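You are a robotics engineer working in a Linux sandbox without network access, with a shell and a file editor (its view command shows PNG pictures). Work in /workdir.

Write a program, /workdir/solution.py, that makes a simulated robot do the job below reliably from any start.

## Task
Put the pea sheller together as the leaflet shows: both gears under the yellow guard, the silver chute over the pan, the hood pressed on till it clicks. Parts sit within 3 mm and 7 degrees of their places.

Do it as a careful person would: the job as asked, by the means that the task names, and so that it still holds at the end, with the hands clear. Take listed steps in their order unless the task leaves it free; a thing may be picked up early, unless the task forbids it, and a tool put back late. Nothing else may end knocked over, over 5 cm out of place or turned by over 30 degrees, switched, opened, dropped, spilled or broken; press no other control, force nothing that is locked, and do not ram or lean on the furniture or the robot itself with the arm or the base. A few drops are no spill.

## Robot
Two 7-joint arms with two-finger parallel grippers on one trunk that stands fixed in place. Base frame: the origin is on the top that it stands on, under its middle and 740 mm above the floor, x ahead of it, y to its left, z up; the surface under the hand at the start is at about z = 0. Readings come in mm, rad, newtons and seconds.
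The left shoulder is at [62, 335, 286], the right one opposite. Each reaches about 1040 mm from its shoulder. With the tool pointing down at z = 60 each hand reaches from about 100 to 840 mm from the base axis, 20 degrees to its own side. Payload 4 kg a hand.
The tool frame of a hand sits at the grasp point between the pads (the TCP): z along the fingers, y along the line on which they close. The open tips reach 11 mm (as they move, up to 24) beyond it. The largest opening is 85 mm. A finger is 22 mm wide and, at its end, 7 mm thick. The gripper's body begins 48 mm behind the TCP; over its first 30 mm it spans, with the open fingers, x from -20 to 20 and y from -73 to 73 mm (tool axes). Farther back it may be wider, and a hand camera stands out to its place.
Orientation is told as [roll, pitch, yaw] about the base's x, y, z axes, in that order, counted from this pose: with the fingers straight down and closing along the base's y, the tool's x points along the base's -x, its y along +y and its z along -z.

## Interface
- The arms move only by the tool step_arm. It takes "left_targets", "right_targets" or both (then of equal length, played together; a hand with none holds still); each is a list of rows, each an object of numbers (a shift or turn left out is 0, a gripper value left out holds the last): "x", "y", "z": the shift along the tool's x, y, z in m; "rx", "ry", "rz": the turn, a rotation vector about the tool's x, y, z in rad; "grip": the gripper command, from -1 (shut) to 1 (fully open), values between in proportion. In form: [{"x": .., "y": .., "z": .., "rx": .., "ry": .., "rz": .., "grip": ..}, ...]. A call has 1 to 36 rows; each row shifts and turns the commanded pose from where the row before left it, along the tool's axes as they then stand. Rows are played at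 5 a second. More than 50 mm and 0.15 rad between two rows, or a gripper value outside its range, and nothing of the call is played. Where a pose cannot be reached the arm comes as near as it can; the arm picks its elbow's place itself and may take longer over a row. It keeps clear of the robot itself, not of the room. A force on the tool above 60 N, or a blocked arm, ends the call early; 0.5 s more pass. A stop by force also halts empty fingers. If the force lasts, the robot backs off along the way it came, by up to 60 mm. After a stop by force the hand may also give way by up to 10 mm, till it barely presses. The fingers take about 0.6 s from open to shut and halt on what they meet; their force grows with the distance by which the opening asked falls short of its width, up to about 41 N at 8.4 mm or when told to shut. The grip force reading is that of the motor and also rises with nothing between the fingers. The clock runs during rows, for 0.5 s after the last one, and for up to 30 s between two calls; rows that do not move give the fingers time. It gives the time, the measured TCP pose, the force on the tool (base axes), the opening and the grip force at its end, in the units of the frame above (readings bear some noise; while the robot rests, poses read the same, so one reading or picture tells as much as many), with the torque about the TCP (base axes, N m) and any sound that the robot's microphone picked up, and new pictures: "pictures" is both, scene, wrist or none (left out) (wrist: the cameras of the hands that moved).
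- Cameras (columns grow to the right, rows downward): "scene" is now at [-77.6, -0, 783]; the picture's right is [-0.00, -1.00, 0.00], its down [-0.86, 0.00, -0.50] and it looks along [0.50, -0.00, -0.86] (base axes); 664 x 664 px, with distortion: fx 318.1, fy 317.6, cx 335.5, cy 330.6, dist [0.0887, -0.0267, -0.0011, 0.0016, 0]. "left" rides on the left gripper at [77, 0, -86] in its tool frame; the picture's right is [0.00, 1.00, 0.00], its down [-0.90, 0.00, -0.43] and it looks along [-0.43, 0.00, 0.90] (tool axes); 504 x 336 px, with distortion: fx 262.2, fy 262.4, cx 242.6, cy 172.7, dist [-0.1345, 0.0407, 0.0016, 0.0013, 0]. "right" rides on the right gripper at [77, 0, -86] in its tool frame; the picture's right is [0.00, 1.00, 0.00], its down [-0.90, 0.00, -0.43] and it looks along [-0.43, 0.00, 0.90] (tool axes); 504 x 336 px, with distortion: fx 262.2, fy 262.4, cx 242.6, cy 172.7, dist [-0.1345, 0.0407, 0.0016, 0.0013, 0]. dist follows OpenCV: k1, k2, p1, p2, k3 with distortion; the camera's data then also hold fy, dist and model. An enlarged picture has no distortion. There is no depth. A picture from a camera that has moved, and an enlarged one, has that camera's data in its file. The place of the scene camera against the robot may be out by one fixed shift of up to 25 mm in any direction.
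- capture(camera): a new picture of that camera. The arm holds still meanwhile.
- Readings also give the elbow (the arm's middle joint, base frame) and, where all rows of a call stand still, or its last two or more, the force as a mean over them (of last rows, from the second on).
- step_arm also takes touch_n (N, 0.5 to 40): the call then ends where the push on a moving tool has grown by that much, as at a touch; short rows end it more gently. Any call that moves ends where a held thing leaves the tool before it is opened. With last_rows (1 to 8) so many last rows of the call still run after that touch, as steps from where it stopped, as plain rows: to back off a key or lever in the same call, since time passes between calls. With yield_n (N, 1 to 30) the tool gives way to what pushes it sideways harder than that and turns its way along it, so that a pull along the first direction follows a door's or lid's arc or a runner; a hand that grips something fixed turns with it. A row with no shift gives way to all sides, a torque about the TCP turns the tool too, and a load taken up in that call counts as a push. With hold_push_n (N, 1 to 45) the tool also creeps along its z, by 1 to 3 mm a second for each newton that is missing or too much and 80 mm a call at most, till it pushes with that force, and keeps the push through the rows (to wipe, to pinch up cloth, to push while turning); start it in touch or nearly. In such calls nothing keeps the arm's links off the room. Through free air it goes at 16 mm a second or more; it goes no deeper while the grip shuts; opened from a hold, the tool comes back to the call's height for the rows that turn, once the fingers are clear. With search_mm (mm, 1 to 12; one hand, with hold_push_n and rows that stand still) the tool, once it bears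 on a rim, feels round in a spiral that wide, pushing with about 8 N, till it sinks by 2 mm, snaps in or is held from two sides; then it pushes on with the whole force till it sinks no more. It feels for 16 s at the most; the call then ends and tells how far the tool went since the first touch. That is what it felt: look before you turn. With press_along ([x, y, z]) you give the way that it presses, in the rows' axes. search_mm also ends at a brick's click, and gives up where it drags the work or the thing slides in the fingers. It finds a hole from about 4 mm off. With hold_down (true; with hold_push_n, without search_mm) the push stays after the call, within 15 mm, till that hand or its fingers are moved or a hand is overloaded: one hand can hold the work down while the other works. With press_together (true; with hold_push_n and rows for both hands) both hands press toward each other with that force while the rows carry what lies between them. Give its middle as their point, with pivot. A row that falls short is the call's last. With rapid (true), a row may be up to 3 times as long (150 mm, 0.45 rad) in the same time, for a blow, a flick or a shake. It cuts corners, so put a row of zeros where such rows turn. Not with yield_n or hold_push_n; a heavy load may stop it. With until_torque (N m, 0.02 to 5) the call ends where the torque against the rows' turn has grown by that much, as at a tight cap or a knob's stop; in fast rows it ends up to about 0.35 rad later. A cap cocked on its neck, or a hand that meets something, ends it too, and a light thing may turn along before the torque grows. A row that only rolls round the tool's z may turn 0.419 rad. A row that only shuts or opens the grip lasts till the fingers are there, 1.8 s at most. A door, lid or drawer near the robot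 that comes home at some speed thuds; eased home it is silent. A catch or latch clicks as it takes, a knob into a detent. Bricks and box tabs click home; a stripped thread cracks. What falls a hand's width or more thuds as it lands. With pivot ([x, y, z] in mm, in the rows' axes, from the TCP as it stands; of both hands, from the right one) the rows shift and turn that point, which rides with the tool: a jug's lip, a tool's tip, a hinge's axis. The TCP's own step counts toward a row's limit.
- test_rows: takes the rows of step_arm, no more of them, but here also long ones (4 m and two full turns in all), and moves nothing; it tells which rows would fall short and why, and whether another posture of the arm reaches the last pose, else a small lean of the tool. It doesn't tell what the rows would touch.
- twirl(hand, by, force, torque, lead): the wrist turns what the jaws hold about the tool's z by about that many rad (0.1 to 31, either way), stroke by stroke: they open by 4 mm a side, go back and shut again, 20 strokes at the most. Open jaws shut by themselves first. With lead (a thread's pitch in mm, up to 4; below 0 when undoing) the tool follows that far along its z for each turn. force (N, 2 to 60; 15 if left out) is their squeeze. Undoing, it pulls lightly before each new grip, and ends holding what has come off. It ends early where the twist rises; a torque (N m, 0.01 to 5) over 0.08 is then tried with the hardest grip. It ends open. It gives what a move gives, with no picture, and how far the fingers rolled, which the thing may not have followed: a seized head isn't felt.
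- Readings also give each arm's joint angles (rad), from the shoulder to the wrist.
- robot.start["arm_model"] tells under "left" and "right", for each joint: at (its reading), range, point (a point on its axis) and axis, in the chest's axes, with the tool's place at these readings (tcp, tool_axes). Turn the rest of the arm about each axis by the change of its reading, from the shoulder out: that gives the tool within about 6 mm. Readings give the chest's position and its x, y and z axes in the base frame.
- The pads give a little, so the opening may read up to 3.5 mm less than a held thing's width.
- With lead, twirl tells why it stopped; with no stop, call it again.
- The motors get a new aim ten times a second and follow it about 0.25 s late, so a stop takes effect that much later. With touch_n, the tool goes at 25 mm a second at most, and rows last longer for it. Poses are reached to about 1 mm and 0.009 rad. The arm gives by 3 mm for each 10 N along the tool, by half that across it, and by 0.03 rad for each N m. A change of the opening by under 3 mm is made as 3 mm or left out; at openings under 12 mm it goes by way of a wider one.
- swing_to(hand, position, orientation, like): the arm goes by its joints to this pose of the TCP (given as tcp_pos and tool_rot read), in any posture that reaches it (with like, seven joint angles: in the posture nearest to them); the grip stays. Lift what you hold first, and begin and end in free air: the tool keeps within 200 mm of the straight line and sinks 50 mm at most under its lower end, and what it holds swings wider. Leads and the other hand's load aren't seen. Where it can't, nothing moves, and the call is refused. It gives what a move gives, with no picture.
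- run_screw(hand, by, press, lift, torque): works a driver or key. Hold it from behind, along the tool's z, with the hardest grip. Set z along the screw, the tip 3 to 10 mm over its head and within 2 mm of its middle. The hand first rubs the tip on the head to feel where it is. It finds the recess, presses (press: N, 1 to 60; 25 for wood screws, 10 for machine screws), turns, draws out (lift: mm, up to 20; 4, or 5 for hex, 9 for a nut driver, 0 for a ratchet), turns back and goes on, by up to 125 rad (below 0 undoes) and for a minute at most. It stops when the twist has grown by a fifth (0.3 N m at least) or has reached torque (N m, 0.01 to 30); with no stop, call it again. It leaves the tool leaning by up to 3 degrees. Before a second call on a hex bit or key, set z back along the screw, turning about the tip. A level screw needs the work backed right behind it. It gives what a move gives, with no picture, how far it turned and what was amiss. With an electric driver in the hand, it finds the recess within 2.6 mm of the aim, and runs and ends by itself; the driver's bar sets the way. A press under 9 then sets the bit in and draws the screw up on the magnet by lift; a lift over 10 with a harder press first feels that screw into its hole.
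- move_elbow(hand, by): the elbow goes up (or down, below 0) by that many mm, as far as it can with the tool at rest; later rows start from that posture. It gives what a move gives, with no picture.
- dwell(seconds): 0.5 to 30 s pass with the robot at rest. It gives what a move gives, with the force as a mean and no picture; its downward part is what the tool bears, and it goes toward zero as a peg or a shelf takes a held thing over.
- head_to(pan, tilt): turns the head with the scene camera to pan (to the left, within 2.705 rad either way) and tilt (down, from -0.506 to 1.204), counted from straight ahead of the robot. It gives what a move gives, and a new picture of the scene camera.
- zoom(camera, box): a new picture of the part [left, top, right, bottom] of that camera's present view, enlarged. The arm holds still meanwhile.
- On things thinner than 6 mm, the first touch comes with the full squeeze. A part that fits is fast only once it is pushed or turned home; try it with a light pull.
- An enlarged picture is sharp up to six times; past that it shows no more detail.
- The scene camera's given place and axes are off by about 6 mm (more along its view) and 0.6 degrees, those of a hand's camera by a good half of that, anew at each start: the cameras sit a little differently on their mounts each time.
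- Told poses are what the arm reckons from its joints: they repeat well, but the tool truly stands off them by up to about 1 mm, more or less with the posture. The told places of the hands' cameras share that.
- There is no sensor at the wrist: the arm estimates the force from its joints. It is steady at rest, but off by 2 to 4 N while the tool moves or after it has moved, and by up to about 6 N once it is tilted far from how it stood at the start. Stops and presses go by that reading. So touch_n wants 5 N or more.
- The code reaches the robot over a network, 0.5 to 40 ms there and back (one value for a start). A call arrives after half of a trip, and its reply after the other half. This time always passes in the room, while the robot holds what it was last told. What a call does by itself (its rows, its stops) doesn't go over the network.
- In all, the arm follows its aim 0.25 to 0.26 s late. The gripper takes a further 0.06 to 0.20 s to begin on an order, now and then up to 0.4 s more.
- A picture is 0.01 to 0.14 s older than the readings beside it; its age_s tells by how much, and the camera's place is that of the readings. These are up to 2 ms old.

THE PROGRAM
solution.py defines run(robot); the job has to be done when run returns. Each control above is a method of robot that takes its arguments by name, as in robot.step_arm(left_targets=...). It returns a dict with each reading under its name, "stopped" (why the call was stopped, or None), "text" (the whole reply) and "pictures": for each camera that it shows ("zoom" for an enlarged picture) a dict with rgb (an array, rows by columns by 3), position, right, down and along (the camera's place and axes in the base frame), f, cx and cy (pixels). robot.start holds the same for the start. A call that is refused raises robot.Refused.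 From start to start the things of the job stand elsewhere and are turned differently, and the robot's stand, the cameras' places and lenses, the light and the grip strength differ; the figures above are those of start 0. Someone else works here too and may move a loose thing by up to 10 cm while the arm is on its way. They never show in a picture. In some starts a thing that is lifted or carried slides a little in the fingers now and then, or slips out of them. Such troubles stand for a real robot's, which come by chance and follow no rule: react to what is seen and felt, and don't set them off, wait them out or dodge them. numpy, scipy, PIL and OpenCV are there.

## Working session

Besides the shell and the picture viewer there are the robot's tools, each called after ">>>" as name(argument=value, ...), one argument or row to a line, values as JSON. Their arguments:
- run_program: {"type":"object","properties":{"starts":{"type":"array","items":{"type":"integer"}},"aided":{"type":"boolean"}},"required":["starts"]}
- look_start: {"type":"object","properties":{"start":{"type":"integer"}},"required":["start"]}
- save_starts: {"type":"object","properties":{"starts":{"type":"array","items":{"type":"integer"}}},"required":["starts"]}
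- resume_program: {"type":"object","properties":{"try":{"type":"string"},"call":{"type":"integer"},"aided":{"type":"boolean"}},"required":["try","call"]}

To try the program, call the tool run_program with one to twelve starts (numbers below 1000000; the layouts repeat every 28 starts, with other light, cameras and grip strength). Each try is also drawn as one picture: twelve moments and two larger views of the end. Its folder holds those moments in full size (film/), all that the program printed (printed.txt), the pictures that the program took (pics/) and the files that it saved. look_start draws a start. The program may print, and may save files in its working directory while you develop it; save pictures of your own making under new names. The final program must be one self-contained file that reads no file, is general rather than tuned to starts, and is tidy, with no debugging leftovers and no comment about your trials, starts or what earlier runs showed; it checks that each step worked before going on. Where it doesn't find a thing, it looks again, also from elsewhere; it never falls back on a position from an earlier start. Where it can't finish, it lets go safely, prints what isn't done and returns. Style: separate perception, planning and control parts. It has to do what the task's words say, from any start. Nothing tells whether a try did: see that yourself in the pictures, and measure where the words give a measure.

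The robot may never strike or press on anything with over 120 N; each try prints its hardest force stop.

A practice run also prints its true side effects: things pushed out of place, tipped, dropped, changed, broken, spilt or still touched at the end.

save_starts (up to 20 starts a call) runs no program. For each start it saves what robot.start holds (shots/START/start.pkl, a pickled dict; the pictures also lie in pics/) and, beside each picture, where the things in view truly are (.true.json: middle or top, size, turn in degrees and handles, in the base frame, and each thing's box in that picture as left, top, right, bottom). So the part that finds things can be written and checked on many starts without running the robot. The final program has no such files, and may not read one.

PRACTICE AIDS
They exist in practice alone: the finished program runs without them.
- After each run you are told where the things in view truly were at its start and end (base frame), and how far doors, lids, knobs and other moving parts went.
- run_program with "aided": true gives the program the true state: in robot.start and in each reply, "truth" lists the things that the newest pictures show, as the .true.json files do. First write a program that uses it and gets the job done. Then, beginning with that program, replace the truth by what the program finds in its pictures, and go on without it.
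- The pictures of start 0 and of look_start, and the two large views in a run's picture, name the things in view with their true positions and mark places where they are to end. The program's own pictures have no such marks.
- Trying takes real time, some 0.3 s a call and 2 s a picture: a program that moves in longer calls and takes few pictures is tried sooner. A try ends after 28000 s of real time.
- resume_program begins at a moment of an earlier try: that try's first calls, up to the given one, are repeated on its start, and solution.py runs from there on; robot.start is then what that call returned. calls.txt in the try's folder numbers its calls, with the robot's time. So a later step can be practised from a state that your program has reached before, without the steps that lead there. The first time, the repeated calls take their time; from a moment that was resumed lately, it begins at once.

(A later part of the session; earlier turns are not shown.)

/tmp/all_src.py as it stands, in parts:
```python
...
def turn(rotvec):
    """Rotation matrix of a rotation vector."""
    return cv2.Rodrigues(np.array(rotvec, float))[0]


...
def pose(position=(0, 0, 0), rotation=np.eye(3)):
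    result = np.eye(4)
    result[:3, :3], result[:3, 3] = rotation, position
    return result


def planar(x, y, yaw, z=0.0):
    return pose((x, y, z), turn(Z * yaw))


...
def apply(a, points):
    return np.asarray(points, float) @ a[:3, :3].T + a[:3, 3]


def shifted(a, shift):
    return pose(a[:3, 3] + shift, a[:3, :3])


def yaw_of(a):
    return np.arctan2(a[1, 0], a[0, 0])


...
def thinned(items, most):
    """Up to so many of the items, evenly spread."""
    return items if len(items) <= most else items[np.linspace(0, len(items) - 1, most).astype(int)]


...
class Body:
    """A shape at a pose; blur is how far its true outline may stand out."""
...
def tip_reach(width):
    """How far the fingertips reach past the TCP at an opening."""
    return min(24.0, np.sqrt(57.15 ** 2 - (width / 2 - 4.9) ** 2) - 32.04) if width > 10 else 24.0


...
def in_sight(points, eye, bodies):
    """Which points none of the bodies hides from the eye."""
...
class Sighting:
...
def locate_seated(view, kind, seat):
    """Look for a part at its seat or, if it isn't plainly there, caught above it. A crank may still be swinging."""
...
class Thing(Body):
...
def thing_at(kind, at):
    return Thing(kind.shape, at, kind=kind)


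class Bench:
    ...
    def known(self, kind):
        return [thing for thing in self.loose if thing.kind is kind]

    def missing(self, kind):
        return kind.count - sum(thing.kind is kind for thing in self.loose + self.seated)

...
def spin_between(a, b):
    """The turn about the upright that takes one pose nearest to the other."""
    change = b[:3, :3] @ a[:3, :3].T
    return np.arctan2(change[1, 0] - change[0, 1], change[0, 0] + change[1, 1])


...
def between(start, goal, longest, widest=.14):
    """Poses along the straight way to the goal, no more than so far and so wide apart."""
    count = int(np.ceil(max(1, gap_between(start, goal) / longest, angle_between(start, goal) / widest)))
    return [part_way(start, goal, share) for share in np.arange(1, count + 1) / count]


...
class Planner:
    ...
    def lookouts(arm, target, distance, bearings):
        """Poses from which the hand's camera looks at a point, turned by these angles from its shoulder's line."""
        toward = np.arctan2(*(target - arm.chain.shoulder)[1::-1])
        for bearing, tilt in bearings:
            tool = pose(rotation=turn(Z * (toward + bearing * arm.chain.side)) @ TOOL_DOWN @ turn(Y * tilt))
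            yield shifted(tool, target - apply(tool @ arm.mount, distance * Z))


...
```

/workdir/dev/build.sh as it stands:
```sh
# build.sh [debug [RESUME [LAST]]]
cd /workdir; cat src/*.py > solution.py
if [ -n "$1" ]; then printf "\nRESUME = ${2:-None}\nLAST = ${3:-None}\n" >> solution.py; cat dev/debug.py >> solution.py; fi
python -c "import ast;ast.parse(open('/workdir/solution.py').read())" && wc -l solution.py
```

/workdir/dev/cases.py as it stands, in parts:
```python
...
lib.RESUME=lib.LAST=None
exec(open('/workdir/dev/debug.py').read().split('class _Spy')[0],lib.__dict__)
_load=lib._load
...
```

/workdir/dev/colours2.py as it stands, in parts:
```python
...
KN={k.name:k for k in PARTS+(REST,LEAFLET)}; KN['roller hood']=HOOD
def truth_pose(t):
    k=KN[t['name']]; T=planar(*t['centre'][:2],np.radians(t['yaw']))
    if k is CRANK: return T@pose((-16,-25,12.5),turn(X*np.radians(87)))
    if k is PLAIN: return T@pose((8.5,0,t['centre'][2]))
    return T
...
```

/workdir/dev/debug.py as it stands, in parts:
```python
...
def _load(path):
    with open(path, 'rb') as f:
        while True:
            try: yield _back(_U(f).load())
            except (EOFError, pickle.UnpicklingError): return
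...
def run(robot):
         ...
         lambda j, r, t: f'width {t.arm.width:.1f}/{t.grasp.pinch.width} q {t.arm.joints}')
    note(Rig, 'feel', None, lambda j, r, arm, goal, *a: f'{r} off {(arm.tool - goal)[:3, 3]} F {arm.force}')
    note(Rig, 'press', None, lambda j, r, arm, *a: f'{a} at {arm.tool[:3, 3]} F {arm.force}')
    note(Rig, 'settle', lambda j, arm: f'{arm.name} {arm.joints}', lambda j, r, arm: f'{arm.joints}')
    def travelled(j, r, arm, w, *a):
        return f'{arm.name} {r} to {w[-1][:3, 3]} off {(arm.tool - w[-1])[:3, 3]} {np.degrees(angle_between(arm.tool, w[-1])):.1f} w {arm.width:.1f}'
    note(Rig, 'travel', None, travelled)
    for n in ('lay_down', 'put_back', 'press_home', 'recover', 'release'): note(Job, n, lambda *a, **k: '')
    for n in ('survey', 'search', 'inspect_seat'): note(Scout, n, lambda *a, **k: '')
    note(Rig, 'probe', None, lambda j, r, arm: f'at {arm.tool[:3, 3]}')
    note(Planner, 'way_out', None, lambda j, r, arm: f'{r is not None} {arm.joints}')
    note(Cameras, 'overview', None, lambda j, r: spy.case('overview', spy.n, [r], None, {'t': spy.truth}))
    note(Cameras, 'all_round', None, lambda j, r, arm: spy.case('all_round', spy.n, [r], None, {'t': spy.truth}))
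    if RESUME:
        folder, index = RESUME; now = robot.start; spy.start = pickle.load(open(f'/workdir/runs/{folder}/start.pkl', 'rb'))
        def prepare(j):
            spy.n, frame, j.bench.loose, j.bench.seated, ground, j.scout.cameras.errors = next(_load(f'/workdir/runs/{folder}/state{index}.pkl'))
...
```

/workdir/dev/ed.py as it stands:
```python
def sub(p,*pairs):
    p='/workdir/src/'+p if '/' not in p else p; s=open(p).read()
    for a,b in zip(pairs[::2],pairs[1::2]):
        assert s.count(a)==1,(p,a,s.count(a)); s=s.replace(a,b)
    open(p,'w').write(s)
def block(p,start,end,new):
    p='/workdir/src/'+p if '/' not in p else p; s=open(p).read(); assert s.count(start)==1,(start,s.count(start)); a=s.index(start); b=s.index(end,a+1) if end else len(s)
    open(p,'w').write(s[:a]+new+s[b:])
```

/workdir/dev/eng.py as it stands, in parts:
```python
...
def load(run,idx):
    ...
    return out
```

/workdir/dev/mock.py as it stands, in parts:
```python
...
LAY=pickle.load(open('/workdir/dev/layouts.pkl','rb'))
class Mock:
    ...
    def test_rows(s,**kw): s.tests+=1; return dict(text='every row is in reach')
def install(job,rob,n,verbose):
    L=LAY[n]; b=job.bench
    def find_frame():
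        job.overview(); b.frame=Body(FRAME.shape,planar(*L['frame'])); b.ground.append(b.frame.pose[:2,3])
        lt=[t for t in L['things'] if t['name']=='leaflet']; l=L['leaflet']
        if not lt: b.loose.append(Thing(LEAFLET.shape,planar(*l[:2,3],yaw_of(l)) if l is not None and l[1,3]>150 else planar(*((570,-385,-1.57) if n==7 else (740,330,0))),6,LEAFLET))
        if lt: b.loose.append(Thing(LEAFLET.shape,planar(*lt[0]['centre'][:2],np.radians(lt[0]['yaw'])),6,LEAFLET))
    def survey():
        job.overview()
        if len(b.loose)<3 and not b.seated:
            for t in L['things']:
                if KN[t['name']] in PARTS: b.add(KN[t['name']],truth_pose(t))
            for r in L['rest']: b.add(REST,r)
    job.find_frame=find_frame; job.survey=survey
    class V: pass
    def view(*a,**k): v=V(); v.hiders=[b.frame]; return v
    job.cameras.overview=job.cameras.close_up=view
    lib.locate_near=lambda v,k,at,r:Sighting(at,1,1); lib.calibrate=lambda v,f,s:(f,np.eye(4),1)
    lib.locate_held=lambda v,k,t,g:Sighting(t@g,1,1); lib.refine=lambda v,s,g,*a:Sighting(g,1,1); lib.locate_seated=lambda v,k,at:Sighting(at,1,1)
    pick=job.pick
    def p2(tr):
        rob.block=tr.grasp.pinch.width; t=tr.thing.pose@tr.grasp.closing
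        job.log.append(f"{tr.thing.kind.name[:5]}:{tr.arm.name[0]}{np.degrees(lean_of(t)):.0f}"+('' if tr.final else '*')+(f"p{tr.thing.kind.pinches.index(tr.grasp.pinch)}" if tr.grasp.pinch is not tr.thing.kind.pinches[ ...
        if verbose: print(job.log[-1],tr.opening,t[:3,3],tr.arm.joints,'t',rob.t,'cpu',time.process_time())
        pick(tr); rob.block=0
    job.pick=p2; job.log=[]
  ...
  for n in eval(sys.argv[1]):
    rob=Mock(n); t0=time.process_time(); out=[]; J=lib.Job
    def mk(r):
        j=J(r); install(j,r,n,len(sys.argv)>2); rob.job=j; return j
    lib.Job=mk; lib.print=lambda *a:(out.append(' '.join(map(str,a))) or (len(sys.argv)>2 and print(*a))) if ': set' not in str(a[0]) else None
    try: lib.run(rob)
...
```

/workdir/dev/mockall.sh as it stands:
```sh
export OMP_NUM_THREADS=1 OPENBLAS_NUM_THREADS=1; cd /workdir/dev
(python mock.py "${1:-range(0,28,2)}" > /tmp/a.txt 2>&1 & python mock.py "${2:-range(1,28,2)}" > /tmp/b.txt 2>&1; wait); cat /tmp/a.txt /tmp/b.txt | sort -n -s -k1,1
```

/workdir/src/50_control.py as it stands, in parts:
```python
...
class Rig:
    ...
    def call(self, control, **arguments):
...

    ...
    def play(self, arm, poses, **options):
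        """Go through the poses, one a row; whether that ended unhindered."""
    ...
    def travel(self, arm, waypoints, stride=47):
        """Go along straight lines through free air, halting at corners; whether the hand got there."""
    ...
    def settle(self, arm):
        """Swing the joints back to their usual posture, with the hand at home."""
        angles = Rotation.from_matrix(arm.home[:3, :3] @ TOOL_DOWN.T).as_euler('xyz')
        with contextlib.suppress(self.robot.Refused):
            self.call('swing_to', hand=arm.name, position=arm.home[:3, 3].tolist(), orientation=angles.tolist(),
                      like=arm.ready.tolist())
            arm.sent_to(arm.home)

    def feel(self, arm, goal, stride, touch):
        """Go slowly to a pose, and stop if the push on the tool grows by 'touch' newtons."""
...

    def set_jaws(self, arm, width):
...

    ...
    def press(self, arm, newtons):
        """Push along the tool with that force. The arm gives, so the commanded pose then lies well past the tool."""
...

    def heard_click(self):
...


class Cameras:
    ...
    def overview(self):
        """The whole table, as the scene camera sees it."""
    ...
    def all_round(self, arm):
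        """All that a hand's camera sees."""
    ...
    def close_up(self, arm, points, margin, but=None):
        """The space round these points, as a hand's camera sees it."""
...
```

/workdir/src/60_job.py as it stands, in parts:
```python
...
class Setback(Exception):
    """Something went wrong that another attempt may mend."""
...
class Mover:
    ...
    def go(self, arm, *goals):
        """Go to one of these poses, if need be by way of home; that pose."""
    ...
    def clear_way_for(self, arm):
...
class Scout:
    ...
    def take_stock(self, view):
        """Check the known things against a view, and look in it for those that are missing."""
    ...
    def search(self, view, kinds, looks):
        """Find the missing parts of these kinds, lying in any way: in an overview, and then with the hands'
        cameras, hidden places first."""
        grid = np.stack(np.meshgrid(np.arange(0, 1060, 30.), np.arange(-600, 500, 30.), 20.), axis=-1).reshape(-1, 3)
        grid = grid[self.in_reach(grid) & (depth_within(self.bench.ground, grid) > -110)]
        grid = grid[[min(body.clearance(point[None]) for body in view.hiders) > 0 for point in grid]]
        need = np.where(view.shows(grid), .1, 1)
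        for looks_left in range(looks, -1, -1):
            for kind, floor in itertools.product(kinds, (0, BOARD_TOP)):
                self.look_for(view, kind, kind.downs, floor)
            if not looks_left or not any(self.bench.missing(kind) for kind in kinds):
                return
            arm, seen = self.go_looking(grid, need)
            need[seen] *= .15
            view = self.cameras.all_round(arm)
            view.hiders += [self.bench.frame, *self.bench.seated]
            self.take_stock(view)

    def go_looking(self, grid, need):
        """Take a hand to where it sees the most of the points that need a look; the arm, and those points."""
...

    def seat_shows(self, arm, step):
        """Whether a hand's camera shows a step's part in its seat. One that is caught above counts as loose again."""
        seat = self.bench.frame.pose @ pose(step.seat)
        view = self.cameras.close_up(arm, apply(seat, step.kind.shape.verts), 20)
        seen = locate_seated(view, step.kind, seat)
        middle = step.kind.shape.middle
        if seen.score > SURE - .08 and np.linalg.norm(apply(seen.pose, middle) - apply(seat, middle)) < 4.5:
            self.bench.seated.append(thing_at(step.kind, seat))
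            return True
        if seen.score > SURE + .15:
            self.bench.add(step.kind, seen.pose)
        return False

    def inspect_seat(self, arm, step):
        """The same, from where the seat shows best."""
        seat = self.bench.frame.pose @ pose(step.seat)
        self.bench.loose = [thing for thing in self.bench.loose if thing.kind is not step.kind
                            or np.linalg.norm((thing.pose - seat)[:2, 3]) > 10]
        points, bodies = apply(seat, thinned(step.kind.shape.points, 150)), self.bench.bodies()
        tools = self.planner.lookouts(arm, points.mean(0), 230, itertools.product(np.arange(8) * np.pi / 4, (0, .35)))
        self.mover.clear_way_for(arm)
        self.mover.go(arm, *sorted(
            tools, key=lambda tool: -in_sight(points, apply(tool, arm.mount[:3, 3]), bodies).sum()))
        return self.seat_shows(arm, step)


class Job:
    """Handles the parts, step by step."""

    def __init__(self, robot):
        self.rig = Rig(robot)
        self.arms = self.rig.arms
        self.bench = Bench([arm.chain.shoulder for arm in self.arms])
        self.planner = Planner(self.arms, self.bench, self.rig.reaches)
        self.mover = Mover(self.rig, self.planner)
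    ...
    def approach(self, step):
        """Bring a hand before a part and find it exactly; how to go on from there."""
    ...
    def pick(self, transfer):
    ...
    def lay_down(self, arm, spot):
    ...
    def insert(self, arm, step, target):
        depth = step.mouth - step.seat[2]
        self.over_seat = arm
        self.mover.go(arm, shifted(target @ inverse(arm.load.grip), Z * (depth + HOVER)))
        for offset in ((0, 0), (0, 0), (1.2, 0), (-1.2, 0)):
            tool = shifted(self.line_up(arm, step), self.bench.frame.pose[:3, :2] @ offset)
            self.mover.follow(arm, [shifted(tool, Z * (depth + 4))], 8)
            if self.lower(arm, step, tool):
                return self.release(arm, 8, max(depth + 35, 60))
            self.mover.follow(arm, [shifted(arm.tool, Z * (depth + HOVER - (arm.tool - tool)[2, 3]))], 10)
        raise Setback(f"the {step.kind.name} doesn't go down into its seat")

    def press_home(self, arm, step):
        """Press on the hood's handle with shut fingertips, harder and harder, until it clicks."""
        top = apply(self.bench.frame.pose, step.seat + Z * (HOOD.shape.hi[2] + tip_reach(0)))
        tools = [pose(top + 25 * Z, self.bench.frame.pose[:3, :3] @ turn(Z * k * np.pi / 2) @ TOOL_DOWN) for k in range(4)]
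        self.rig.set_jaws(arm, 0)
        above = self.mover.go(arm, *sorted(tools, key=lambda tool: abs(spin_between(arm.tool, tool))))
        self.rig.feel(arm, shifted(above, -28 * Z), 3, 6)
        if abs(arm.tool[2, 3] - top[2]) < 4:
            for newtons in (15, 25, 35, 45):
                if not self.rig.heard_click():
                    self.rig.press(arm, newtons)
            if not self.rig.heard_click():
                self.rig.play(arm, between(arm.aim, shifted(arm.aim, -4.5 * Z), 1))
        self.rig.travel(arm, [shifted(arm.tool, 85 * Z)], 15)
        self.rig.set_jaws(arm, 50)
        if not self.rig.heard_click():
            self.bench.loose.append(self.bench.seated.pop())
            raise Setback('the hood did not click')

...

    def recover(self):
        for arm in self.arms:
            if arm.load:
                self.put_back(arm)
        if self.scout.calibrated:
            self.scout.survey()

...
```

```bash
cd /workdir && python - <<'E'
import sys; sys.path.insert(0,'dev')
from ed import *
sub('50_control.py','''            self.call('swing_to', hand=arm.name, position=arm.home[:3, 3].tolist(), orientation=angles.tolist(),
                      like=arm.ready.tolist())''','''            self.call('swing_to', hand=arm.name, position=(arm.home[:3, 3] - arm.bias).tolist(),
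                      orientation=angles.tolist(), like=arm.ready.tolist())''')
block('60_job.py','    def seat_shows','class Job','''    def face(self, arm, points):
        """Take a hand to where its camera sees the most of these points."""
        bodies = self.bench.bodies()
        tools = self.planner.lookouts(arm, points.mean(0), 230, itertools.product(np.arange(8) * np.pi / 4, (0, .35)))
        self.mover.clear_way_for(arm)
        self.mover.go(arm, *sorted(tools, key=lambda at: -in_sight(points, apply(at, arm.mount[:3, 3]), bodies).sum()))

    def check_seat(self, arm, step, felt):
        """Whether a step's part is in its seat; one that is caught above it counts as loose again. If it was
        just 'felt' to go home, the first look is from where the hand is, and that decides what pictures can't."""
        seat, shape = self.bench.frame.pose @ pose(step.seat), step.kind.shape
        for from_here in (True, False) if felt else (False,):
            if not from_here:
                self.face(arm, apply(seat, thinned(shape.points, 150)))
            seen = locate_seated(self.cameras.close_up(arm, apply(seat, shape.verts), 20), step.kind, seat)
            home = np.linalg.norm(apply(seen.pose, shape.middle) - apply(seat, shape.middle)) < 4.5
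            if home and seen.score > SURE - .08:
                break
        else:
            if seen.score > SURE + .15:
                self.bench.add(step.kind, seen.pose)
            if seen.score > SURE + .15 or not felt:
                return False
        self.bench.seated.append(thing_at(step.kind, seat))
        return True


''')
block('60_job.py','    def press_home','    def recover','''    def place(self, step):
        """Take a part to its seat, or to a better place on the table; whether it is then seated."""
        astray, self.over_seat = self.over_seat, None
        if astray and self.bench.missing(step.kind) and self.scout.check_seat(astray, step, False):
            return True
        if self.bench.missing(step.kind):
            self.scout.search(self.scout.survey(), [step.kind], 10)
        if not self.bench.known(step.kind):
            raise Setback(f'no {step.kind.name} is to be found')
        transfer = self.approach(step)
        self.pick(transfer)
        if not transfer.final:
            self.lay_down(transfer.arm, transfer.target)
            return False
        self.over_seat, self.rig.heard = transfer.arm, ''
        self.insert(transfer.arm, step, transfer.target)
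        seated = self.scout.check_seat(transfer.arm, step, True)
        self.over_seat = None
        if not seated:
            raise Setback(f'the {step.kind.name} is caught above its seat')
        return True

    def press_home(self, step):
        """Press on the hood's handle with shut fingertips, harder and harder, until it clicks."""
        arm, frame = min(self.arms, key=lambda arm: arm.at_home), self.bench.frame.pose
        top = apply(frame, step.seat + Z * (HOOD.shape.hi[2] + tip_reach(0)))
        tools = [pose(top + 25 * Z, frame[:3, :3] @ turn(Z * k * np.pi / 2) @ TOOL_DOWN) for k in range(4)]
        self.rig.set_jaws(arm, 0)
        above = self.mover.go(arm, *sorted(tools, key=lambda tool: abs(spin_between(arm.tool, tool))))
        self.rig.feel(arm, shifted(above, -28 * Z), 3, 6)
        if abs(arm.tool[2, 3] - top[2]) < 4:
            for newtons in (15, 25, 35, 45):
                if not self.rig.heard_click():
                    self.rig.press(arm, newtons)
            if not self.rig.heard_click():
                self.rig.play(arm, between(arm.aim, shifted(arm.aim, -4.5 * Z), 1))
        self.rig.travel(arm, [shifted(arm.tool, 85 * Z)], 15)
        self.rig.set_jaws(arm, 50)
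        if not self.rig.heard_click():
            self.bench.loose.append(self.bench.seated.pop())
            raise Setback('the hood did not click')

    def attempt(self, step):
        """Make one move toward doing a step; whether the step is then done."""
        if len(self.bench.seated) == STEPS.index(step) and not self.place(step):
            return False
        if step.kind is HOOD and not self.rig.heard_click():
            self.press_home(step)
        return True

''')
sub('60_job.py',"        self.over_seat = arm\n        self.mover.go","        self.mover.go",
"""            if not looks_left or not any(self.bench.missing(kind) for kind in kinds):
                return
            arm, seen = self.go_looking(grid, need)
            need[seen] *= .15
            view = self.cameras.all_round(arm)
            view.hiders += [self.bench.frame, *self.bench.seated]
            self.take_stock(view)
""","""            if not any(self.bench.missing(kind) for kind in kinds):
                return
            if looks_left:
                arm, seen = self.go_looking(grid, need)
                need[seen] *= .15
                view = self.cameras.all_round(arm)
                view.hiders += [self.bench.frame, *self.bench.seated]
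                self.take_stock(view)
        self.mirages.clear()
""")
sub('/workdir/dev/debug.py',"'inspect_seat'","'face'")
block('/workdir/dev/mock.py','def install',"    pick=job.pick",'''def real_state(n):
    """the latest real survey of a layout"""
    from cases import _load
    for f in sorted(glob.glob('/workdir/runs/*/state0.pkl'),reverse=True):
        if int(f.split('start')[1].split('/')[0])%28==n: return next(_load(f)),pickle.load(open(f.replace('state0','start'),'rb'))
    return None,None
def install(job,rob,n,verbose):
    L=LAY[n]; b=job.bench; sc=job.scout; S=real_state(n)[0]
    def find_frame():
        sc.overview(); b.frame=Body(FRAME.shape,S[1].pose if S else planar(*L['frame'])); b.ground+=list(apply(b.frame.pose,FRAME.shape.prisms[0].verts)[:,:2])
        lt=[t for t in L['things'] if t['name']=='leaflet']; l=L['leaflet']
        if S: b.loose+=[t for t in S[2] if t.kind is LEAFLET]
        elif lt: b.loose.append(Thing(LEAFLET.shape,planar(*lt[0]['centre'][:2],np.radians(lt[0]['yaw'])),6,LEAFLET))
        else: b.loose.append(Thing(LEAFLET.shape,planar(*l[:2,3],yaw_of(l)) if l is not None and l[1,3]>150 else planar(*((570,-385,-1.57) if n==7 else (740,330,0))),6,LEAFLET))
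        return True
    def survey():
        sc.overview()
        if len(b.loose)<3 and not b.seated:
            for t in (S[2] if S else []):
                if t.kind is not LEAFLET: b.add(t.kind,t.pose)
            for t in L['things']:
                if KN[t['name']] in PARTS and (not S or (b.missing(KN[t['name']]) and all(np.linalg.norm(x.centre-t['centre'])>15 for x in b.loose))): b.add(KN[t['name']],truth_pose(t))
            for r in L['rest'] if not S else []: b.add(REST,r)
    sc.find_frame=find_frame; sc.survey=survey; sc.search=lambda *a:None
    class V: pass
    def view(*a,**k): v=V(); v.hiders=[b.frame]; return v
    sc.cameras.overview=sc.cameras.close_up=view
    lib.locate_near=lambda v,k,at,r:Sighting(at,1,1); lib.calibrate=lambda v,f,s:(f,np.eye(4),1); lib.likelihood=lambda k,s:1
    lib.locate_held=lambda v,k,t,g:Sighting(t@g,1,1); lib.refine=lambda v,s,g,*a:Sighting(g,1,1); lib.locate_seated=lambda v,k,at:Sighting(at,1,1)
    job.rig.press=lambda a,n:setattr(job.rig,'heard','snap')
''')
sub('/workdir/dev/mock.py',"rob=Mock(n); t0","rob=Mock(n,real_state(n)[1]); t0","if ': set' not in str(a[0])","if 'put together' not in str(a[0])")
E
sh dev/build.sh debug; time sh dev/mockall.sh "[0,2,8,14,18,21]" "[1,3,5,13,16,19]"
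```

```text
2273 solution.py
0 sim 422 cpu 12 calls 189 tests 66 sw 3 pea p:r0 bronz:r0 bronz:l0 crank:r11 nylon:l0 nylon:l0 plain:r29* plain:l0 press:l0 press:r11 hull :r0 feed :l0 gear :l0 hood:l44*s0.2 hood:l0 |
1 sim 271 cpu 7 calls 117 tests 46 sw 3 pea p:l0 bronz:r0 bronz:r11 crank:r5 nylon:l0 nylon:r0 plain:l34* plain:r0 press:l0 | Setback: no pressure block is to be found. Stopped, as no pressure block is to be found. Not in place: pressure block, hull chute, feed chute, gear guard, hood
2 sim 42 cpu 11 calls 12 tests 12 sw 1  | Setback: there is no way to take the pea pan. Stopped, as there is no way to take the pea pan. Not in place: pea pan, bronze bearing, bronze bearing, crank roller, nylon bearing, nylon bearing, plain roller, pressure block, pressure block, hull chute, feed chute, gear guard, hood
3 sim 430 cpu 7 calls 199 tests 69 sw 2 pea p:r0 bronz:r0 bronz:l0 crank:r22* crank:r5 nylon:l0 nylon:l0 plain:l21*s0.2 plain:l0 press:l0 press:r0 hull :r0 feed :l0 gear :r0 hood:l44* hood:l0 |
5 sim 402 cpu 11 calls 189 tests 67 sw 2 pea p:r0 bronz:r0 bronz:l0 crank:r23* crank:r5 nylon:l0 nylon:l0 plain:l11 press:r0 press:l0 hull :r0 feed :r0 gear :l0 hood:r44* hood:r0 |
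8 sim 439 cpu 8 calls 182 tests 63 sw 4 pea p:r11 bronz:r0 bronz:l0 crank:r22* crank:r5 nylon:l0 nylon:l0 plain:l11 press:r0 press:r0 hull :r0 feed :l0 gear :r11 hood:l33s0.4 |
13 sim 363 cpu 5 calls 167 tests 60 sw 2 pea p:r0 bronz:l0 bronz:r0 crank:r12 nylon:l0 nylon:r0 plain:l12 press:l0 press:l0 hull :l0 feed :l0 gear :r0 hood:l33 |
14 sim 383 cpu 9 calls 176 tests 61 sw 1 pea p:r0 bronz:r0 bronz:l0 crank:r22* crank:r5 nylon:r0 nylon:l0 plain:l11 press:l0 press:l0 hull :l0 feed :r0 gear :l0 hood:l33p1 |
16 sim 460 cpu 11 calls 209 tests 70 sw 3 pea p:r0 bronz:r0 bronz:r22* bronz:r0 crank:r22* crank:r5 nylon:r0 nylon:r11*p2 nylon:l0 plain:l44*s0.2 plain:r0 press:r0 press:l0 hull :l0 feed :l0 gear :r0 hood:l0 |
18 sim 397 cpu 7 calls 179 tests 65 sw 2 pea p:r0 bronz:l0 bronz:l0 crank:r11 nylon:l0 nylon:l11 plain:r43* plain:l0 press:r0 press:r0 hull :r0 feed :l0 gear :r0 hood:l11p1 |
19 sim 445 cpu 11 calls 209 tests 72 sw 1 pea p:r0 bronz:r0 bronz:l0 crank:r22* crank:r5 nylon:r0 nylon:l0 plain:r33* plain:r0 press:r0 press:l22*p2 press:r0 hull :r0 feed :l22* feed :l0 gear :l0 hood:l0 |
21 sim 431 cpu 10 calls 198 tests 68 sw 1 pea p:l22* pea p:l0 bronz:r0 bronz:r0 crank:r11 nylon:r0 nylon:r0 plain:l0 press:l0 press:l22* press:l0 hull :r0 feed :l0 gear :r0 hood:l55*s0.4 hood:l0 |
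real	0m58.417s
user	1m51.252s
sys	0m0.279s
```

>>> run_program(
  starts=[4,6,7,9,10,11,12,15,17,20,22,23],
  aided=true,
)

```text
start 4: the program ran to its end; ended at 212 s after 145 calls; force stops 0; side effects: none; picture: runs/014_start4/film.png
truly, at the start (base frame, mm): pea pan middle [419.0, -224.0, 17.0], turned 165.0 degrees; bronze bearing middle [501.0, 62.0, 7.0], turned -74.0 degrees; bronze bearing middle [326.0, -145.0, 7.0], turned 91.0 degrees; nylon bearing middle [215.0, -16.0, 13.0], turned -54.0 degrees; nylon bearing middle [228.0, -198.0, 13.0], turned -17.0 degrees; pressure block middle [288.0, 121.0, 10.0], turned 58.0 degrees; pressure block middle [240.0, 182.0, 10.0], turned 105.0 degrees; crank roller middle [863.0, -196.0, 11.0], turned 19.0 degrees; plain roller middle [676.0, -235.0, 13.0], turned -152.0 degrees; feed chute middle [16.0, -110.0, 23.0], turned -19.0 degrees; hull chute middle [380.0, 174.0, 18.0], turned -48.0 degrees; gear guard middle [611.0, 117.0, 38.0], turned 51.0 degrees; roller hood middle [860.0, 71.0, 16.0], turned -176.0 degrees; leaflet middle [743.0, 284.0, 133.0], turned -7.0 degrees
truly, at the end (base frame, mm): pea pan middle [490.0, -97.0, 35.0], turned -180.0 degrees; bronze bearing middle [501.0, 62.0, 7.0], turned -74.0 degrees; bronze bearing middle [444.0, -30.0, 93.0], turned -180.0 degrees; nylon bearing middle [215.0, -16.0, 13.0], turned -54.0 degrees; nylon bearing middle [228.0, -198.0, 13.0], turned -17.0 degrees; pressure block middle [288.0, 121.0, 10.0], turned 58.0 degrees; pressure block middle [240.0, 182.0, 10.0], turned 105.0 degrees; crank roller middle [863.0, -196.0, 11.0], turned 19.0 degrees; plain roller middle [676.0, -235.0, 13.0], turned -152.0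 degrees; feed chute middle [16.0, -110.0, 23.0], turned -19.0 degrees; hull chute middle [380.0, 174.0, 18.0], turned -48.0 degrees; gear guard middle [611.0, 117.0, 38.0], turned 51.0 degrees; roller hood middle [860.0, 71.0, 16.0], turned -176.0 degrees

start 6: the program ran to its end; ended at 281 s after 187 calls; force stops 0; side effects: none; picture: runs/014_start6/film.png
truly, at the start (base frame, mm): pea pan middle [498.0, -290.0, 17.0], turned -84.0 degrees; bronze bearing middle [170.0, -44.0, 7.0], turned -110.0 degrees; bronze bearing middle [474.0, -204.0, 7.0], turned -156.0 degrees; nylon bearing middle [183.0, -206.0, 13.0], turned 82.0 degrees; nylon bearing middle [468.0, 152.0, 13.0], turned 126.0 degrees; pressure block middle [193.0, 162.0, 10.0], turned 127.0 degrees; pressure block middle [324.0, -190.0, 10.0], turned 38.0 degrees; crank roller middle [760.0, -95.0, 11.0], turned -1.0 degrees; plain roller middle [453.0, 61.0, 13.0], turned -2.0 degrees; feed chute middle [51.0, -190.0, 23.0], turned -77.0 degrees; hull chute middle [314.0, -24.0, 18.0], turned -162.0 degrees; gear guard middle [196.0, -97.0, 38.0], turned 106.0 degrees; roller hood middle [751.0, -309.0, 16.0], turned 150.0 degrees
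truly, at the end (base frame, mm): pea pan middle [491.0, -97.0, 35.0], turned 0.0 degrees; bronze bearing middle [444.0, -30.0, 93.0], turned 180.0 degrees; nylon bearing middle [536.0, -30.0, 113.0], turned 0.0 degrees; nylon bearing middle [444.0, -30.0, 113.0], turned -180.0 degrees; pressure block middle [193.0, 162.0, 10.0], turned 127.0 degrees; pressure block middle [324.0, -190.0, 10.0], turned 38.0 degrees; crank roller middle [509.0, -30.0, 74.0], turned 0.0 degrees; plain roller middle [453.0, 61.0, 13.0], turned -2.0 degrees; feed chute middle [51.0, -190.0, 23.0], turned -77.0 degrees; hull chute middle [314.0, -24.0, 18.0], turned -162.0 degrees; gear guard middle [196.0, -97.0, 38.0], turned 106.0 degrees; roller hood middle [751.0, -309.0, 16.0], turned 150.0 degrees

start 7: the program ran to its end; ended at 282 s after 158 calls; force stops 0; side effects: none; picture: runs/014_start7/film.png
truly, at the start (base frame, mm): pea pan middle [459.0, -239.0, 17.0], turned 3.0 degrees; bronze bearing middle [353.0, 21.0, 7.0], turned 75.0 degrees; bronze bearing middle [237.0, 30.0, 7.0], turned 88.0 degrees; nylon bearing middle [285.0, 247.0, 13.0], turned -132.0 degrees; nylon bearing middle [456.0, -52.0, 13.0], turned 139.0 degrees; pressure block middle [319.0, 169.0, 10.0], turned 77.0 degrees; pressure block middle [388.0, 164.0, 10.0], turned -54.0 degrees; crank roller middle [216.0, -404.0, 11.0], turned -81.0 degrees; plain roller middle [383.0, -395.0, 18.0], turned -173.0 degrees; feed chute middle [106.0, 210.0, 23.0], turned -54.0 degrees; hull chute middle [388.0, 240.0, 18.0], turned -174.0 degrees; gear guard middle [522.0, 92.0, 38.0], turned 10.0 degrees; roller hood middle [466.0, -504.0, 16.0], turned -84.0 degrees; roller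 rest middle [324.0, -381.0, 14.0], turned -86.0 degrees
truly, at the end (base frame, mm): pea pan middle [251.0, -140.0, 35.0], turned 90.0 degrees; bronze bearing middle [320.0, -186.0, 93.0], turned 90.0 degrees; bronze bearing middle [320.0, -94.0, 93.0], turned 90.0 degrees; nylon bearing middle [285.0, 247.0, 13.0], turned -132.0 degrees; nylon bearing middle [456.0, -52.0, 13.0], turned 139.0 degrees; pressure block middle [319.0, 169.0, 10.0], turned 77.0 degrees; pressure block middle [388.0, 164.0, 10.0], turned -54.0 degrees; crank roller middle [216.0, -404.0, 11.0], turned -81.0 degrees; plain roller middle [383.0, -395.0, 18.0], turned -173.0 degrees; feed chute middle [106.0, 210.0, 23.0], turned -54.0 degrees; hull chute middle [388.0, 240.0, 18.0], turned -174.0 degrees; gear guard middle [522.0, 92.0, 38.0], turned 10.0 degrees; roller hood middle [466.0, -504.0, 16.0], turned -84.0 degrees

start 9: the program ran to its end; ended at 111 s after 84 calls; force stops 0; side effects: none; picture: runs/014_start9/film.png
truly, at the start (base frame, mm): pea pan middle [741.0, 96.0, 17.0], turned -28.0 degrees; bronze bearing middle [453.0, 159.0, 7.0], turned 157.0 degrees; bronze bearing middle [285.0, -84.0, 7.0], turned -90.0 degrees; nylon bearing middle [307.0, 184.0, 13.0], turned 15.0 degrees; nylon bearing middle [341.0, 32.0, 13.0], turned 7.0 degrees; pressure block middle [141.0, 132.0, 10.0], turned 62.0 degrees; pressure block middle [324.0, -19.0, 10.0], turned -131.0 degrees; crank roller middle [772.0, -251.0, 11.0], turned -27.0 degrees; plain roller middle [642.0, -25.0, 13.0], turned -95.0 degrees; feed chute middle [200.0, -112.0, 23.0], turned 105.0 degrees; hull chute middle [179.0, 33.0, 18.0], turned -98.0 degrees; gear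 guard middle [379.0, -176.0, 38.0], turned -59.0 degrees; roller hood middle [893.0, -41.0, 16.0], turned -55.0 degrees
truly, at the end (base frame, mm): pea pan middle [741.0, 96.0, 17.0], turned -28.0 degrees; bronze bearing middle [453.0, 159.0, 7.0], turned 157.0 degrees; bronze bearing middle [285.0, -84.0, 7.0], turned -90.0 degrees; nylon bearing middle [307.0, 184.0, 13.0], turned 15.0 degrees; nylon bearing middle [341.0, 32.0, 13.0], turned 7.0 degrees; pressure block middle [141.0, 132.0, 10.0], turned 62.0 degrees; pressure block middle [324.0, -19.0, 10.0], turned -131.0 degrees; crank roller middle [772.0, -251.0, 11.0], turned -27.0 degrees; plain roller middle [642.0, -25.0, 13.0], turned -95.0 degrees; feed chute middle [200.0, -112.0, 23.0], turned 105.0 degrees; hull chute middle [179.0, 33.0, 18.0], turned -98.0 degrees; gear guard middle [379.0, -176.0, 38.0], turned -59.0 degrees; roller hood middle [893.0, -41.0, 16.0], turned -55.0 degrees

start 10: the program ran to its end; ended at 516 s after 345 calls; force stops 0; side effects: none; picture: runs/014_start10/film.png
truly, at the start (base frame, mm): pea pan middle [551.0, -242.0, 17.0], turned -46.0 degrees; bronze bearing middle [325.0, 68.0, 7.0], turned 128.0 degrees; bronze bearing middle [126.0, 84.0, 7.0], turned -106.0 degrees; nylon bearing middle [198.0, 100.0, 13.0], turned 22.0 degrees; nylon bearing middle [30.0, -228.0, 13.0], turned -113.0 degrees; pressure block middle [293.0, 4.0, 10.0], turned 111.0 degrees; pressure block middle [123.0, -175.0, 10.0], turned -1.0 degrees; crank roller middle [755.0, -193.0, 11.0], turned -9.0 degrees; plain roller middle [634.0, 67.0, 13.0], turned 149.0 degrees; feed chute middle [369.0, -235.0, 23.0], turned -91.0 degrees; hull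 chute middle [182.0, -44.0, 18.0], turned 2.0 degrees; gear guard middle [490.0, 128.0, 38.0], turned -57.0 degrees; roller hood middle [998.0, -75.0, 16.0], turned -70.0 degrees
truly, at the end (base frame, mm): pea pan middle [490.0, -97.0, 35.0], turned 0.0 degrees; bronze bearing middle [444.0, -30.0, 93.0], turned 180.0 degrees; bronze bearing middle [536.0, -30.0, 93.0], turned -180.0 degrees; nylon bearing middle [536.0, -30.0, 113.0], turned -180.0 degrees; pressure block middle [444.0, -30.0, 137.0], turned 180.0 degrees; crank roller middle [507.0, -30.0, 74.0], turned 0.0 degrees; plain roller middle [482.0, -31.0, 126.0], turned 0.0 degrees; feed chute middle [491.0, -85.0, 107.0], turned 0.0 degrees; hull chute middle [491.0, 25.0, 102.0], turned 0.0 degrees; gear guard middle [419.0, -30.0, 110.0], turned 0.0 degrees; roller hood middle [490.0, -30.0, 154.0], turned 0.0 degrees

start 11: the program ran to its end; ended at 458 s after 291 calls; force stops 0; side effects: none; picture: runs/014_start11/film.png
truly, at the start (base frame, mm): pea pan middle [678.0, 106.0, 17.0], turned -105.0 degrees; bronze bearing middle [513.0, -319.0, 7.0], turned 21.0 degrees; bronze bearing middle [328.0, 59.0, 7.0], turned -35.0 degrees; nylon bearing middle [195.0, -130.0, 13.0], turned 71.0 degrees; nylon bearing middle [137.0, -74.0, 13.0], turned -171.0 degrees; pressure block middle [492.0, -263.0, 10.0], turned 162.0 degrees; pressure block middle [270.0, -173.0, 10.0], turned 12.0 degrees; crank roller middle [744.0, -121.0, 11.0], turned -16.0 degrees; plain roller middle [450.0, 92.0, 13.0], turned -150.0 degrees; feed chute middle [257.0, -23.0, 23.0], turned 84.0 degrees; hull chute middle [121.0, 87.0, 18.0], turned 34.0 degrees; gear guard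 middle [264.0, 114.0, 38.0], turned 24.0 degrees; roller hood middle [888.0, 50.0, 16.0], turned 142.0 degrees
truly, at the end (base frame, mm): pea pan middle [490.0, -98.0, 35.0], turned 180.0 degrees; bronze bearing middle [444.0, -30.0, 93.0], turned 0.0 degrees; bronze bearing middle [536.0, -30.0, 93.0], turned 0.0 degrees; nylon bearing middle [536.0, -30.0, 113.0], turned 0.0 degrees; pressure block middle [444.0, -30.0, 137.0], turned 179.0 degrees; pressure block middle [536.0, -30.0, 137.0], turned 0.0 degrees; crank roller middle [508.0, -30.0, 74.0], turned 0.0 degrees; plain roller middle [482.0, -30.0, 126.0], turned 0.0 degrees; feed chute middle [490.0, -85.0, 107.0], turned 0.0 degrees; hull chute middle [489.0, 25.0, 102.0], turned 0.0 degrees; gear guard middle [419.0, -30.0, 110.0], turned 0.0 degrees; roller hood middle [490.0, -30.0, 154.0], turned 180.0 degrees

start 12: the program ran to its end; ended at 335 s after 252 calls; force stops 0; side effects: none; picture: runs/014_start12/film.png
truly, at the start (base frame, mm): pea pan middle [584.0, -292.0, 17.0], turned 24.0 degrees; bronze bearing middle [569.0, -207.0, 7.0], turned -171.0 degrees; bronze bearing middle [406.0, 167.0, 7.0], turned -62.0 degrees; nylon bearing middle [310.0, 170.0, 13.0], turned 88.0 degrees; nylon bearing middle [185.0, 45.0, 13.0], turned -87.0 degrees; pressure block middle [200.0, -224.0, 10.0], turned 102.0 degrees; pressure block middle [534.0, 145.0, 10.0], turned -12.0 degrees; crank roller middle [836.0, -207.0, 11.0], turned 20.0 degrees; plain roller middle [958.0, 14.0, 13.0], turned 108.0 degrees; feed chute middle [56.0, -142.0, 23.0], turned 42.0 degrees; hull chute middle [394.0, -244.0, 18.0], turned 143.0 degrees; gear guard middle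 [523.0, 83.0, 38.0], turned 5.0 degrees; roller hood middle [710.0, 129.0, 16.0], turned -28.0 degrees; leaflet middle [767.0, 305.0, 133.0], turned 3.0 degrees
truly, at the end (base frame, mm): pea pan middle [490.0, -98.0, 35.0], turned 0.0 degrees; bronze bearing middle [444.0, -30.0, 93.0], turned -180.0 degrees; bronze bearing middle [536.0, -30.0, 93.0], turned 0.0 degrees; nylon bearing middle [536.0, -30.0, 113.0], turned 0.0 degrees; nylon bearing middle [444.0, -30.0, 113.0], turned 0.0 degrees; pressure block middle [200.0, -224.0, 10.0], turned 102.0 degrees; pressure block middle [534.0, 145.0, 10.0], turned -12.0 degrees; crank roller middle [508.0, -30.0, 74.0], turned 0.0 degrees; plain roller middle [958.0, 14.0, 13.0], turned 108.0 degrees; feed chute middle [56.0, -142.0, 23.0], turned 42.0 degrees; hull chute middle [394.0, -244.0, 18.0], turned 143.0 degrees; gear guard middle [523.0, 83.0, 38.0], turned 5.0 degrees; roller hood middle [710.0, 129.0, 16.0], turned -28.0 degrees

start 15: the program ran to its end; ended at 291 s after 215 calls; force stops 0; side effects: none; picture: runs/014_start15/film.png
truly, at the start (base frame, mm): pea pan middle [689.0, -196.0, 17.0], turned -180.0 degrees; bronze bearing middle [311.0, -68.0, 7.0], turned 27.0 degrees; bronze bearing middle [288.0, -145.0, 7.0], turned -154.0 degrees; nylon bearing middle [599.0, -195.0, 13.0], turned -38.0 degrees; nylon bearing middle [411.0, 192.0, 13.0], turned 145.0 degrees; pressure block middle [477.0, 95.0, 10.0], turned 96.0 degrees; pressure block middle [261.0, -27.0, 10.0], turned -119.0 degrees; crank roller middle [855.0, -134.0, 11.0], turned -13.0 degrees; plain roller middle [777.0, 30.0, 13.0], turned -177.0 degrees; feed chute middle [270.0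, 259.0, 23.0], turned 155.0 degrees; hull chute middle [184.0, 122.0, 18.0], turned -69.0 degrees; gear guard middle [392.0, -248.0, 38.0], turned -175.0 degrees; roller hood middle [929.0, -24.0, 16.0], turned 5.0 degrees; leaflet middle [719.0, 251.0, 133.0], turned 5.0 degrees
truly, at the end (base frame, mm): pea pan middle [490.0, -97.0, 35.0], turned 180.0 degrees; bronze bearing middle [444.0, -30.0, 93.0], turned 0.0 degrees; bronze bearing middle [536.0, -30.0, 93.0], turned -180.0 degrees; nylon bearing middle [536.0, -30.0, 113.0], turned 0.0 degrees; nylon bearing middle [444.0, -30.0, 113.0], turned -180.0 degrees; pressure block middle [477.0, 95.0, 10.0], turned 96.0 degrees; pressure block middle [261.0, -27.0, 10.0], turned -119.0 degrees; crank roller middle [508.0, -30.0, 74.0], turned 0.0 degrees; plain roller middle [777.0, 30.0, 13.0], turned -177.0 degrees; feed chute middle [270.0, 259.0, 23.0], turned 155.0 degrees; hull chute middle [184.0, 122.0, 18.0], turned -69.0 degrees; gear guard middle [392.0, -248.0, 38.0], turned -175.0 degrees; roller hood middle [929.0, -24.0, 16.0], turned 5.0 degrees

start 17: the program ran to its end; ended at 522 s after 222 calls; force stops 0; side effects: none; picture: runs/014_start17/film.png
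truly, at the start (base frame, mm): pea pan middle [845.0, 114.0, 17.0], turned -168.0 degrees; bronze bearing middle [463.0, 123.0, 7.0], turned -66.0 degrees; bronze bearing middle [348.0, -336.0, 7.0], turned 148.0 degrees; nylon bearing middle [351.0, -228.0, 13.0], turned 95.0 degrees; nylon bearing middle [183.0, 45.0, 13.0], turned 118.0 degrees; pressure block middle [567.0, -242.0, 10.0], turned -84.0 degrees; pressure block middle [449.0, -245.0, 10.0], turned -43.0 degrees; crank roller middle [867.0, -151.0, 11.0], turned -27.0 degrees; plain roller middle [691.0, -171.0, 13.0], turned 76.0 degrees; feed chute middle [56.0, -137.0, 23.0], turned 37.0 degrees; hull chute middle [221.0, -44.0, 18.0], turned 5.0 degrees; gear guard middle [398.0, 122.0, 38.0], turned -167.0 degrees; roller hood middle [691.0, 97.0, 16.0], turned 46.0 degrees; leaflet middle [691.0, 306.0, 133.0], turned 5.0 degrees
truly, at the end (base frame, mm): pea pan middle [845.0, 114.0, 17.0], turned -168.0 degrees; bronze bearing middle [463.0, 123.0, 7.0], turned -66.0 degrees; bronze bearing middle [348.0, -336.0, 7.0], turned 148.0 degrees; nylon bearing middle [351.0, -228.0, 13.0], turned 95.0 degrees; nylon bearing middle [183.0, 45.0, 13.0], turned 118.0 degrees; pressure block middle [567.0, -242.0, 10.0], turned -84.0 degrees; pressure block middle [449.0, -245.0, 10.0], turned -43.0 degrees; crank roller middle [867.0, -151.0, 11.0], turned -27.0 degrees; plain roller middle [691.0, -171.0, 13.0], turned 76.0 degrees; feed chute middle [56.0, -137.0, 23.0], turned 37.0 degrees; hull chute middle [221.0, -44.0, 18.0], turned 5.0 degrees; gear guard middle [398.0, 122.0, 38.0], turned -167.0 degrees; roller hood middle [691.0, 97.0, 16.0], turned 46.0 degrees

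start 20: the program ran to its end; ended at 197 s after 150 calls; force stops 0; side effects: none; picture: runs/014_start20/film.png
truly, at the start (base frame, mm): pea pan middle [457.0, -77.0, 17.0], turned -113.0 degrees; bronze bearing middle [27.0, 206.0, 7.0], turned 60.0 degrees; bronze bearing middle [254.0, 109.0, 7.0], turned 123.0 degrees; nylon bearing middle [106.0, -209.0, 13.0], turned -35.0 degrees; nylon bearing middle [135.0, 164.0, 13.0], turned -47.0 degrees; pressure block middle [276.0, 334.0, 10.0], turned 101.0 degrees; pressure block middle [109.0, 35.0, 10.0], turned -83.0 degrees; crank roller middle [178.0, -404.0, 11.0], turned -94.0 degrees; plain roller middle [71.0, -118.0, 13.0], turned 38.0 degrees; feed chute middle [299.0, 218.0, 23.0], turned -22.0 degrees; hull chute middle [453.0, 60.0, 18.0], turned -129.0 degrees; gear guard middle [489.0, 196.0, 38.0], turned -39.0 degrees; roller hood middle [386.0, -349.0, 16.0], turned 125.0 degrees; leaflet middle [568.0, -384.0, 133.0], turned -87.0 degrees; roller rest middle [290.0, -340.0, 14.0], turned -90.0 degrees
truly, at the end (base frame, mm): pea pan middle [202.0, -90.0, 35.0], turned -90.0 degrees; bronze bearing middle [270.0, -136.0, 93.0], turned 90.0 degrees; bronze bearing middle [270.0, -44.0, 93.0], turned 90.0 degrees; nylon bearing middle [106.0, -209.0, 13.0], turned -35.0 degrees; nylon bearing middle [135.0, 164.0, 13.0], turned -47.0 degrees; pressure block middle [276.0, 334.0, 10.0], turned 101.0 degrees; pressure block middle [109.0, 35.0, 10.0], turned -83.0 degrees; crank roller middle [178.0, -404.0, 11.0], turned -94.0 degrees; plain roller middle [27.0, -65.0, 13.0], turned 38.0 degrees; feed chute middle [299.0, 218.0, 23.0], turned -22.0 degrees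; hull chute middle [453.0, 60.0, 18.0], turned -129.0 degrees; gear guard middle [489.0, 196.0, 38.0], turned -39.0 degrees; roller hood middle [386.0, -349.0, 16.0], turned 125.0 degrees

start 22: the program ran to its end; ended at 511 s after 356 calls; force stops 0; side effects: none; picture: runs/014_start22/film.png
truly, at the start (base frame, mm): pea pan middle [429.0, -244.0, 17.0], turned 15.0 degrees; bronze bearing middle [310.0, 48.0, 7.0], turned 53.0 degrees; bronze bearing middle [296.0, 246.0, 7.0], turned 150.0 degrees; nylon bearing middle [310.0, -23.0, 13.0], turned 154.0 degrees; nylon bearing middle [254.0, 80.0, 13.0], turned -31.0 degrees; pressure block middle [453.0, 128.0, 10.0], turned -170.0 degrees; pressure block middle [368.0, 158.0, 10.0], turned -13.0 degrees; crank roller middle [758.0, -133.0, 11.0], turned -1.0 degrees; plain roller middle [605.0, -221.0, 13.0], turned 82.0 degrees; feed chute middle [188.0, -86.0, 23.0], turned 26.0 degrees; hull chute middle [249.0, -273.0, 18.0], turned -152.0 degrees; gear guard middle [92.0, -55.0, 38.0], turned 176.0 degrees; roller hood middle [867.0, 94.0, 16.0], turned -152.0 degrees
truly, at the end (base frame, mm): pea pan middle [490.0, -97.0, 35.0], turned 0.0 degrees; bronze bearing middle [444.0, -30.0, 93.0], turned 0.0 degrees; bronze bearing middle [536.0, -30.0, 93.0], turned -180.0 degrees; nylon bearing middle [536.0, -30.0, 113.0], turned -180.0 degrees; pressure block middle [536.0, -30.0, 137.0], turned 180.0 degrees; pressure block middle [444.0, -30.0, 137.0], turned -1.0 degrees; crank roller middle [509.0, -30.0, 74.0], turned 0.0 degrees; plain roller middle [482.0, -30.0, 126.0], turned 0.0 degrees; feed chute middle [489.0, -85.0, 107.0], turned 0.0 degrees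; hull chute middle [490.0, 25.0, 102.0], turned 0.0 degrees; gear guard middle [282.0, -140.0, 38.0], turned 90.0 degrees; roller hood middle [867.0, 94.0, 16.0], turned -152.0 degrees

start 23: the program ran to its end; ended at 491 s after 322 calls; force stops 0; side effects: none; picture: runs/014_start23/film.png
truly, at the start (base frame, mm): pea pan middle [629.0, -206.0, 17.0], turned -86.0 degrees; bronze bearing middle [276.0, -50.0, 7.0], turned -144.0 degrees; bronze bearing middle [260.0, 80.0, 7.0], turned -143.0 degrees; nylon bearing middle [174.0, -91.0, 13.0], turned 78.0 degrees; nylon bearing middle [445.0, 216.0, 13.0], turned 151.0 degrees; pressure block middle [411.0, -216.0, 10.0], turned 139.0 degrees; pressure block middle [368.0, 195.0, 10.0], turned 47.0 degrees; crank roller middle [840.0, -151.0, 11.0], turned -3.0 degrees; plain roller middle [498.0, 138.0, 13.0], turned -161.0 degrees; feed chute middle [314.0, -251.0, 23.0], turned -148.0 degrees; hull chute middle [119.0, 10.0, 18.0], turned -72.0 degrees; gear guard middle [129.0, -247.0, 38.0], turned -87.0 degrees; roller hood middle [847.0, 87.0, 16.0], turned -165.0 degrees
truly, at the end (base frame, mm): pea pan middle [490.0, -97.0, 35.0], turned 0.0 degrees; bronze bearing middle [444.0, -30.0, 93.0], turned 180.0 degrees; bronze bearing middle [536.0, -30.0, 93.0], turned -180.0 degrees; nylon bearing middle [444.0, -30.0, 113.0], turned 180.0 degrees; pressure block middle [444.0, -30.0, 137.0], turned 180.0 degrees; pressure block middle [536.0, -30.0, 137.0], turned 0.0 degrees; crank roller middle [506.0, -30.0, 74.0], turned 0.0 degrees; plain roller middle [482.0, -30.0, 126.0], turned 0.0 degrees; feed chute middle [490.0, -85.0, 107.0], turned 0.0 degrees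; hull chute middle [491.0, 25.0, 102.0], turned 0.0 degrees; gear guard middle [419.0, -30.0, 110.0], turned 0.0 degrees; roller hood middle [490.0, -30.0, 154.0], turned -180.0 degrees
```

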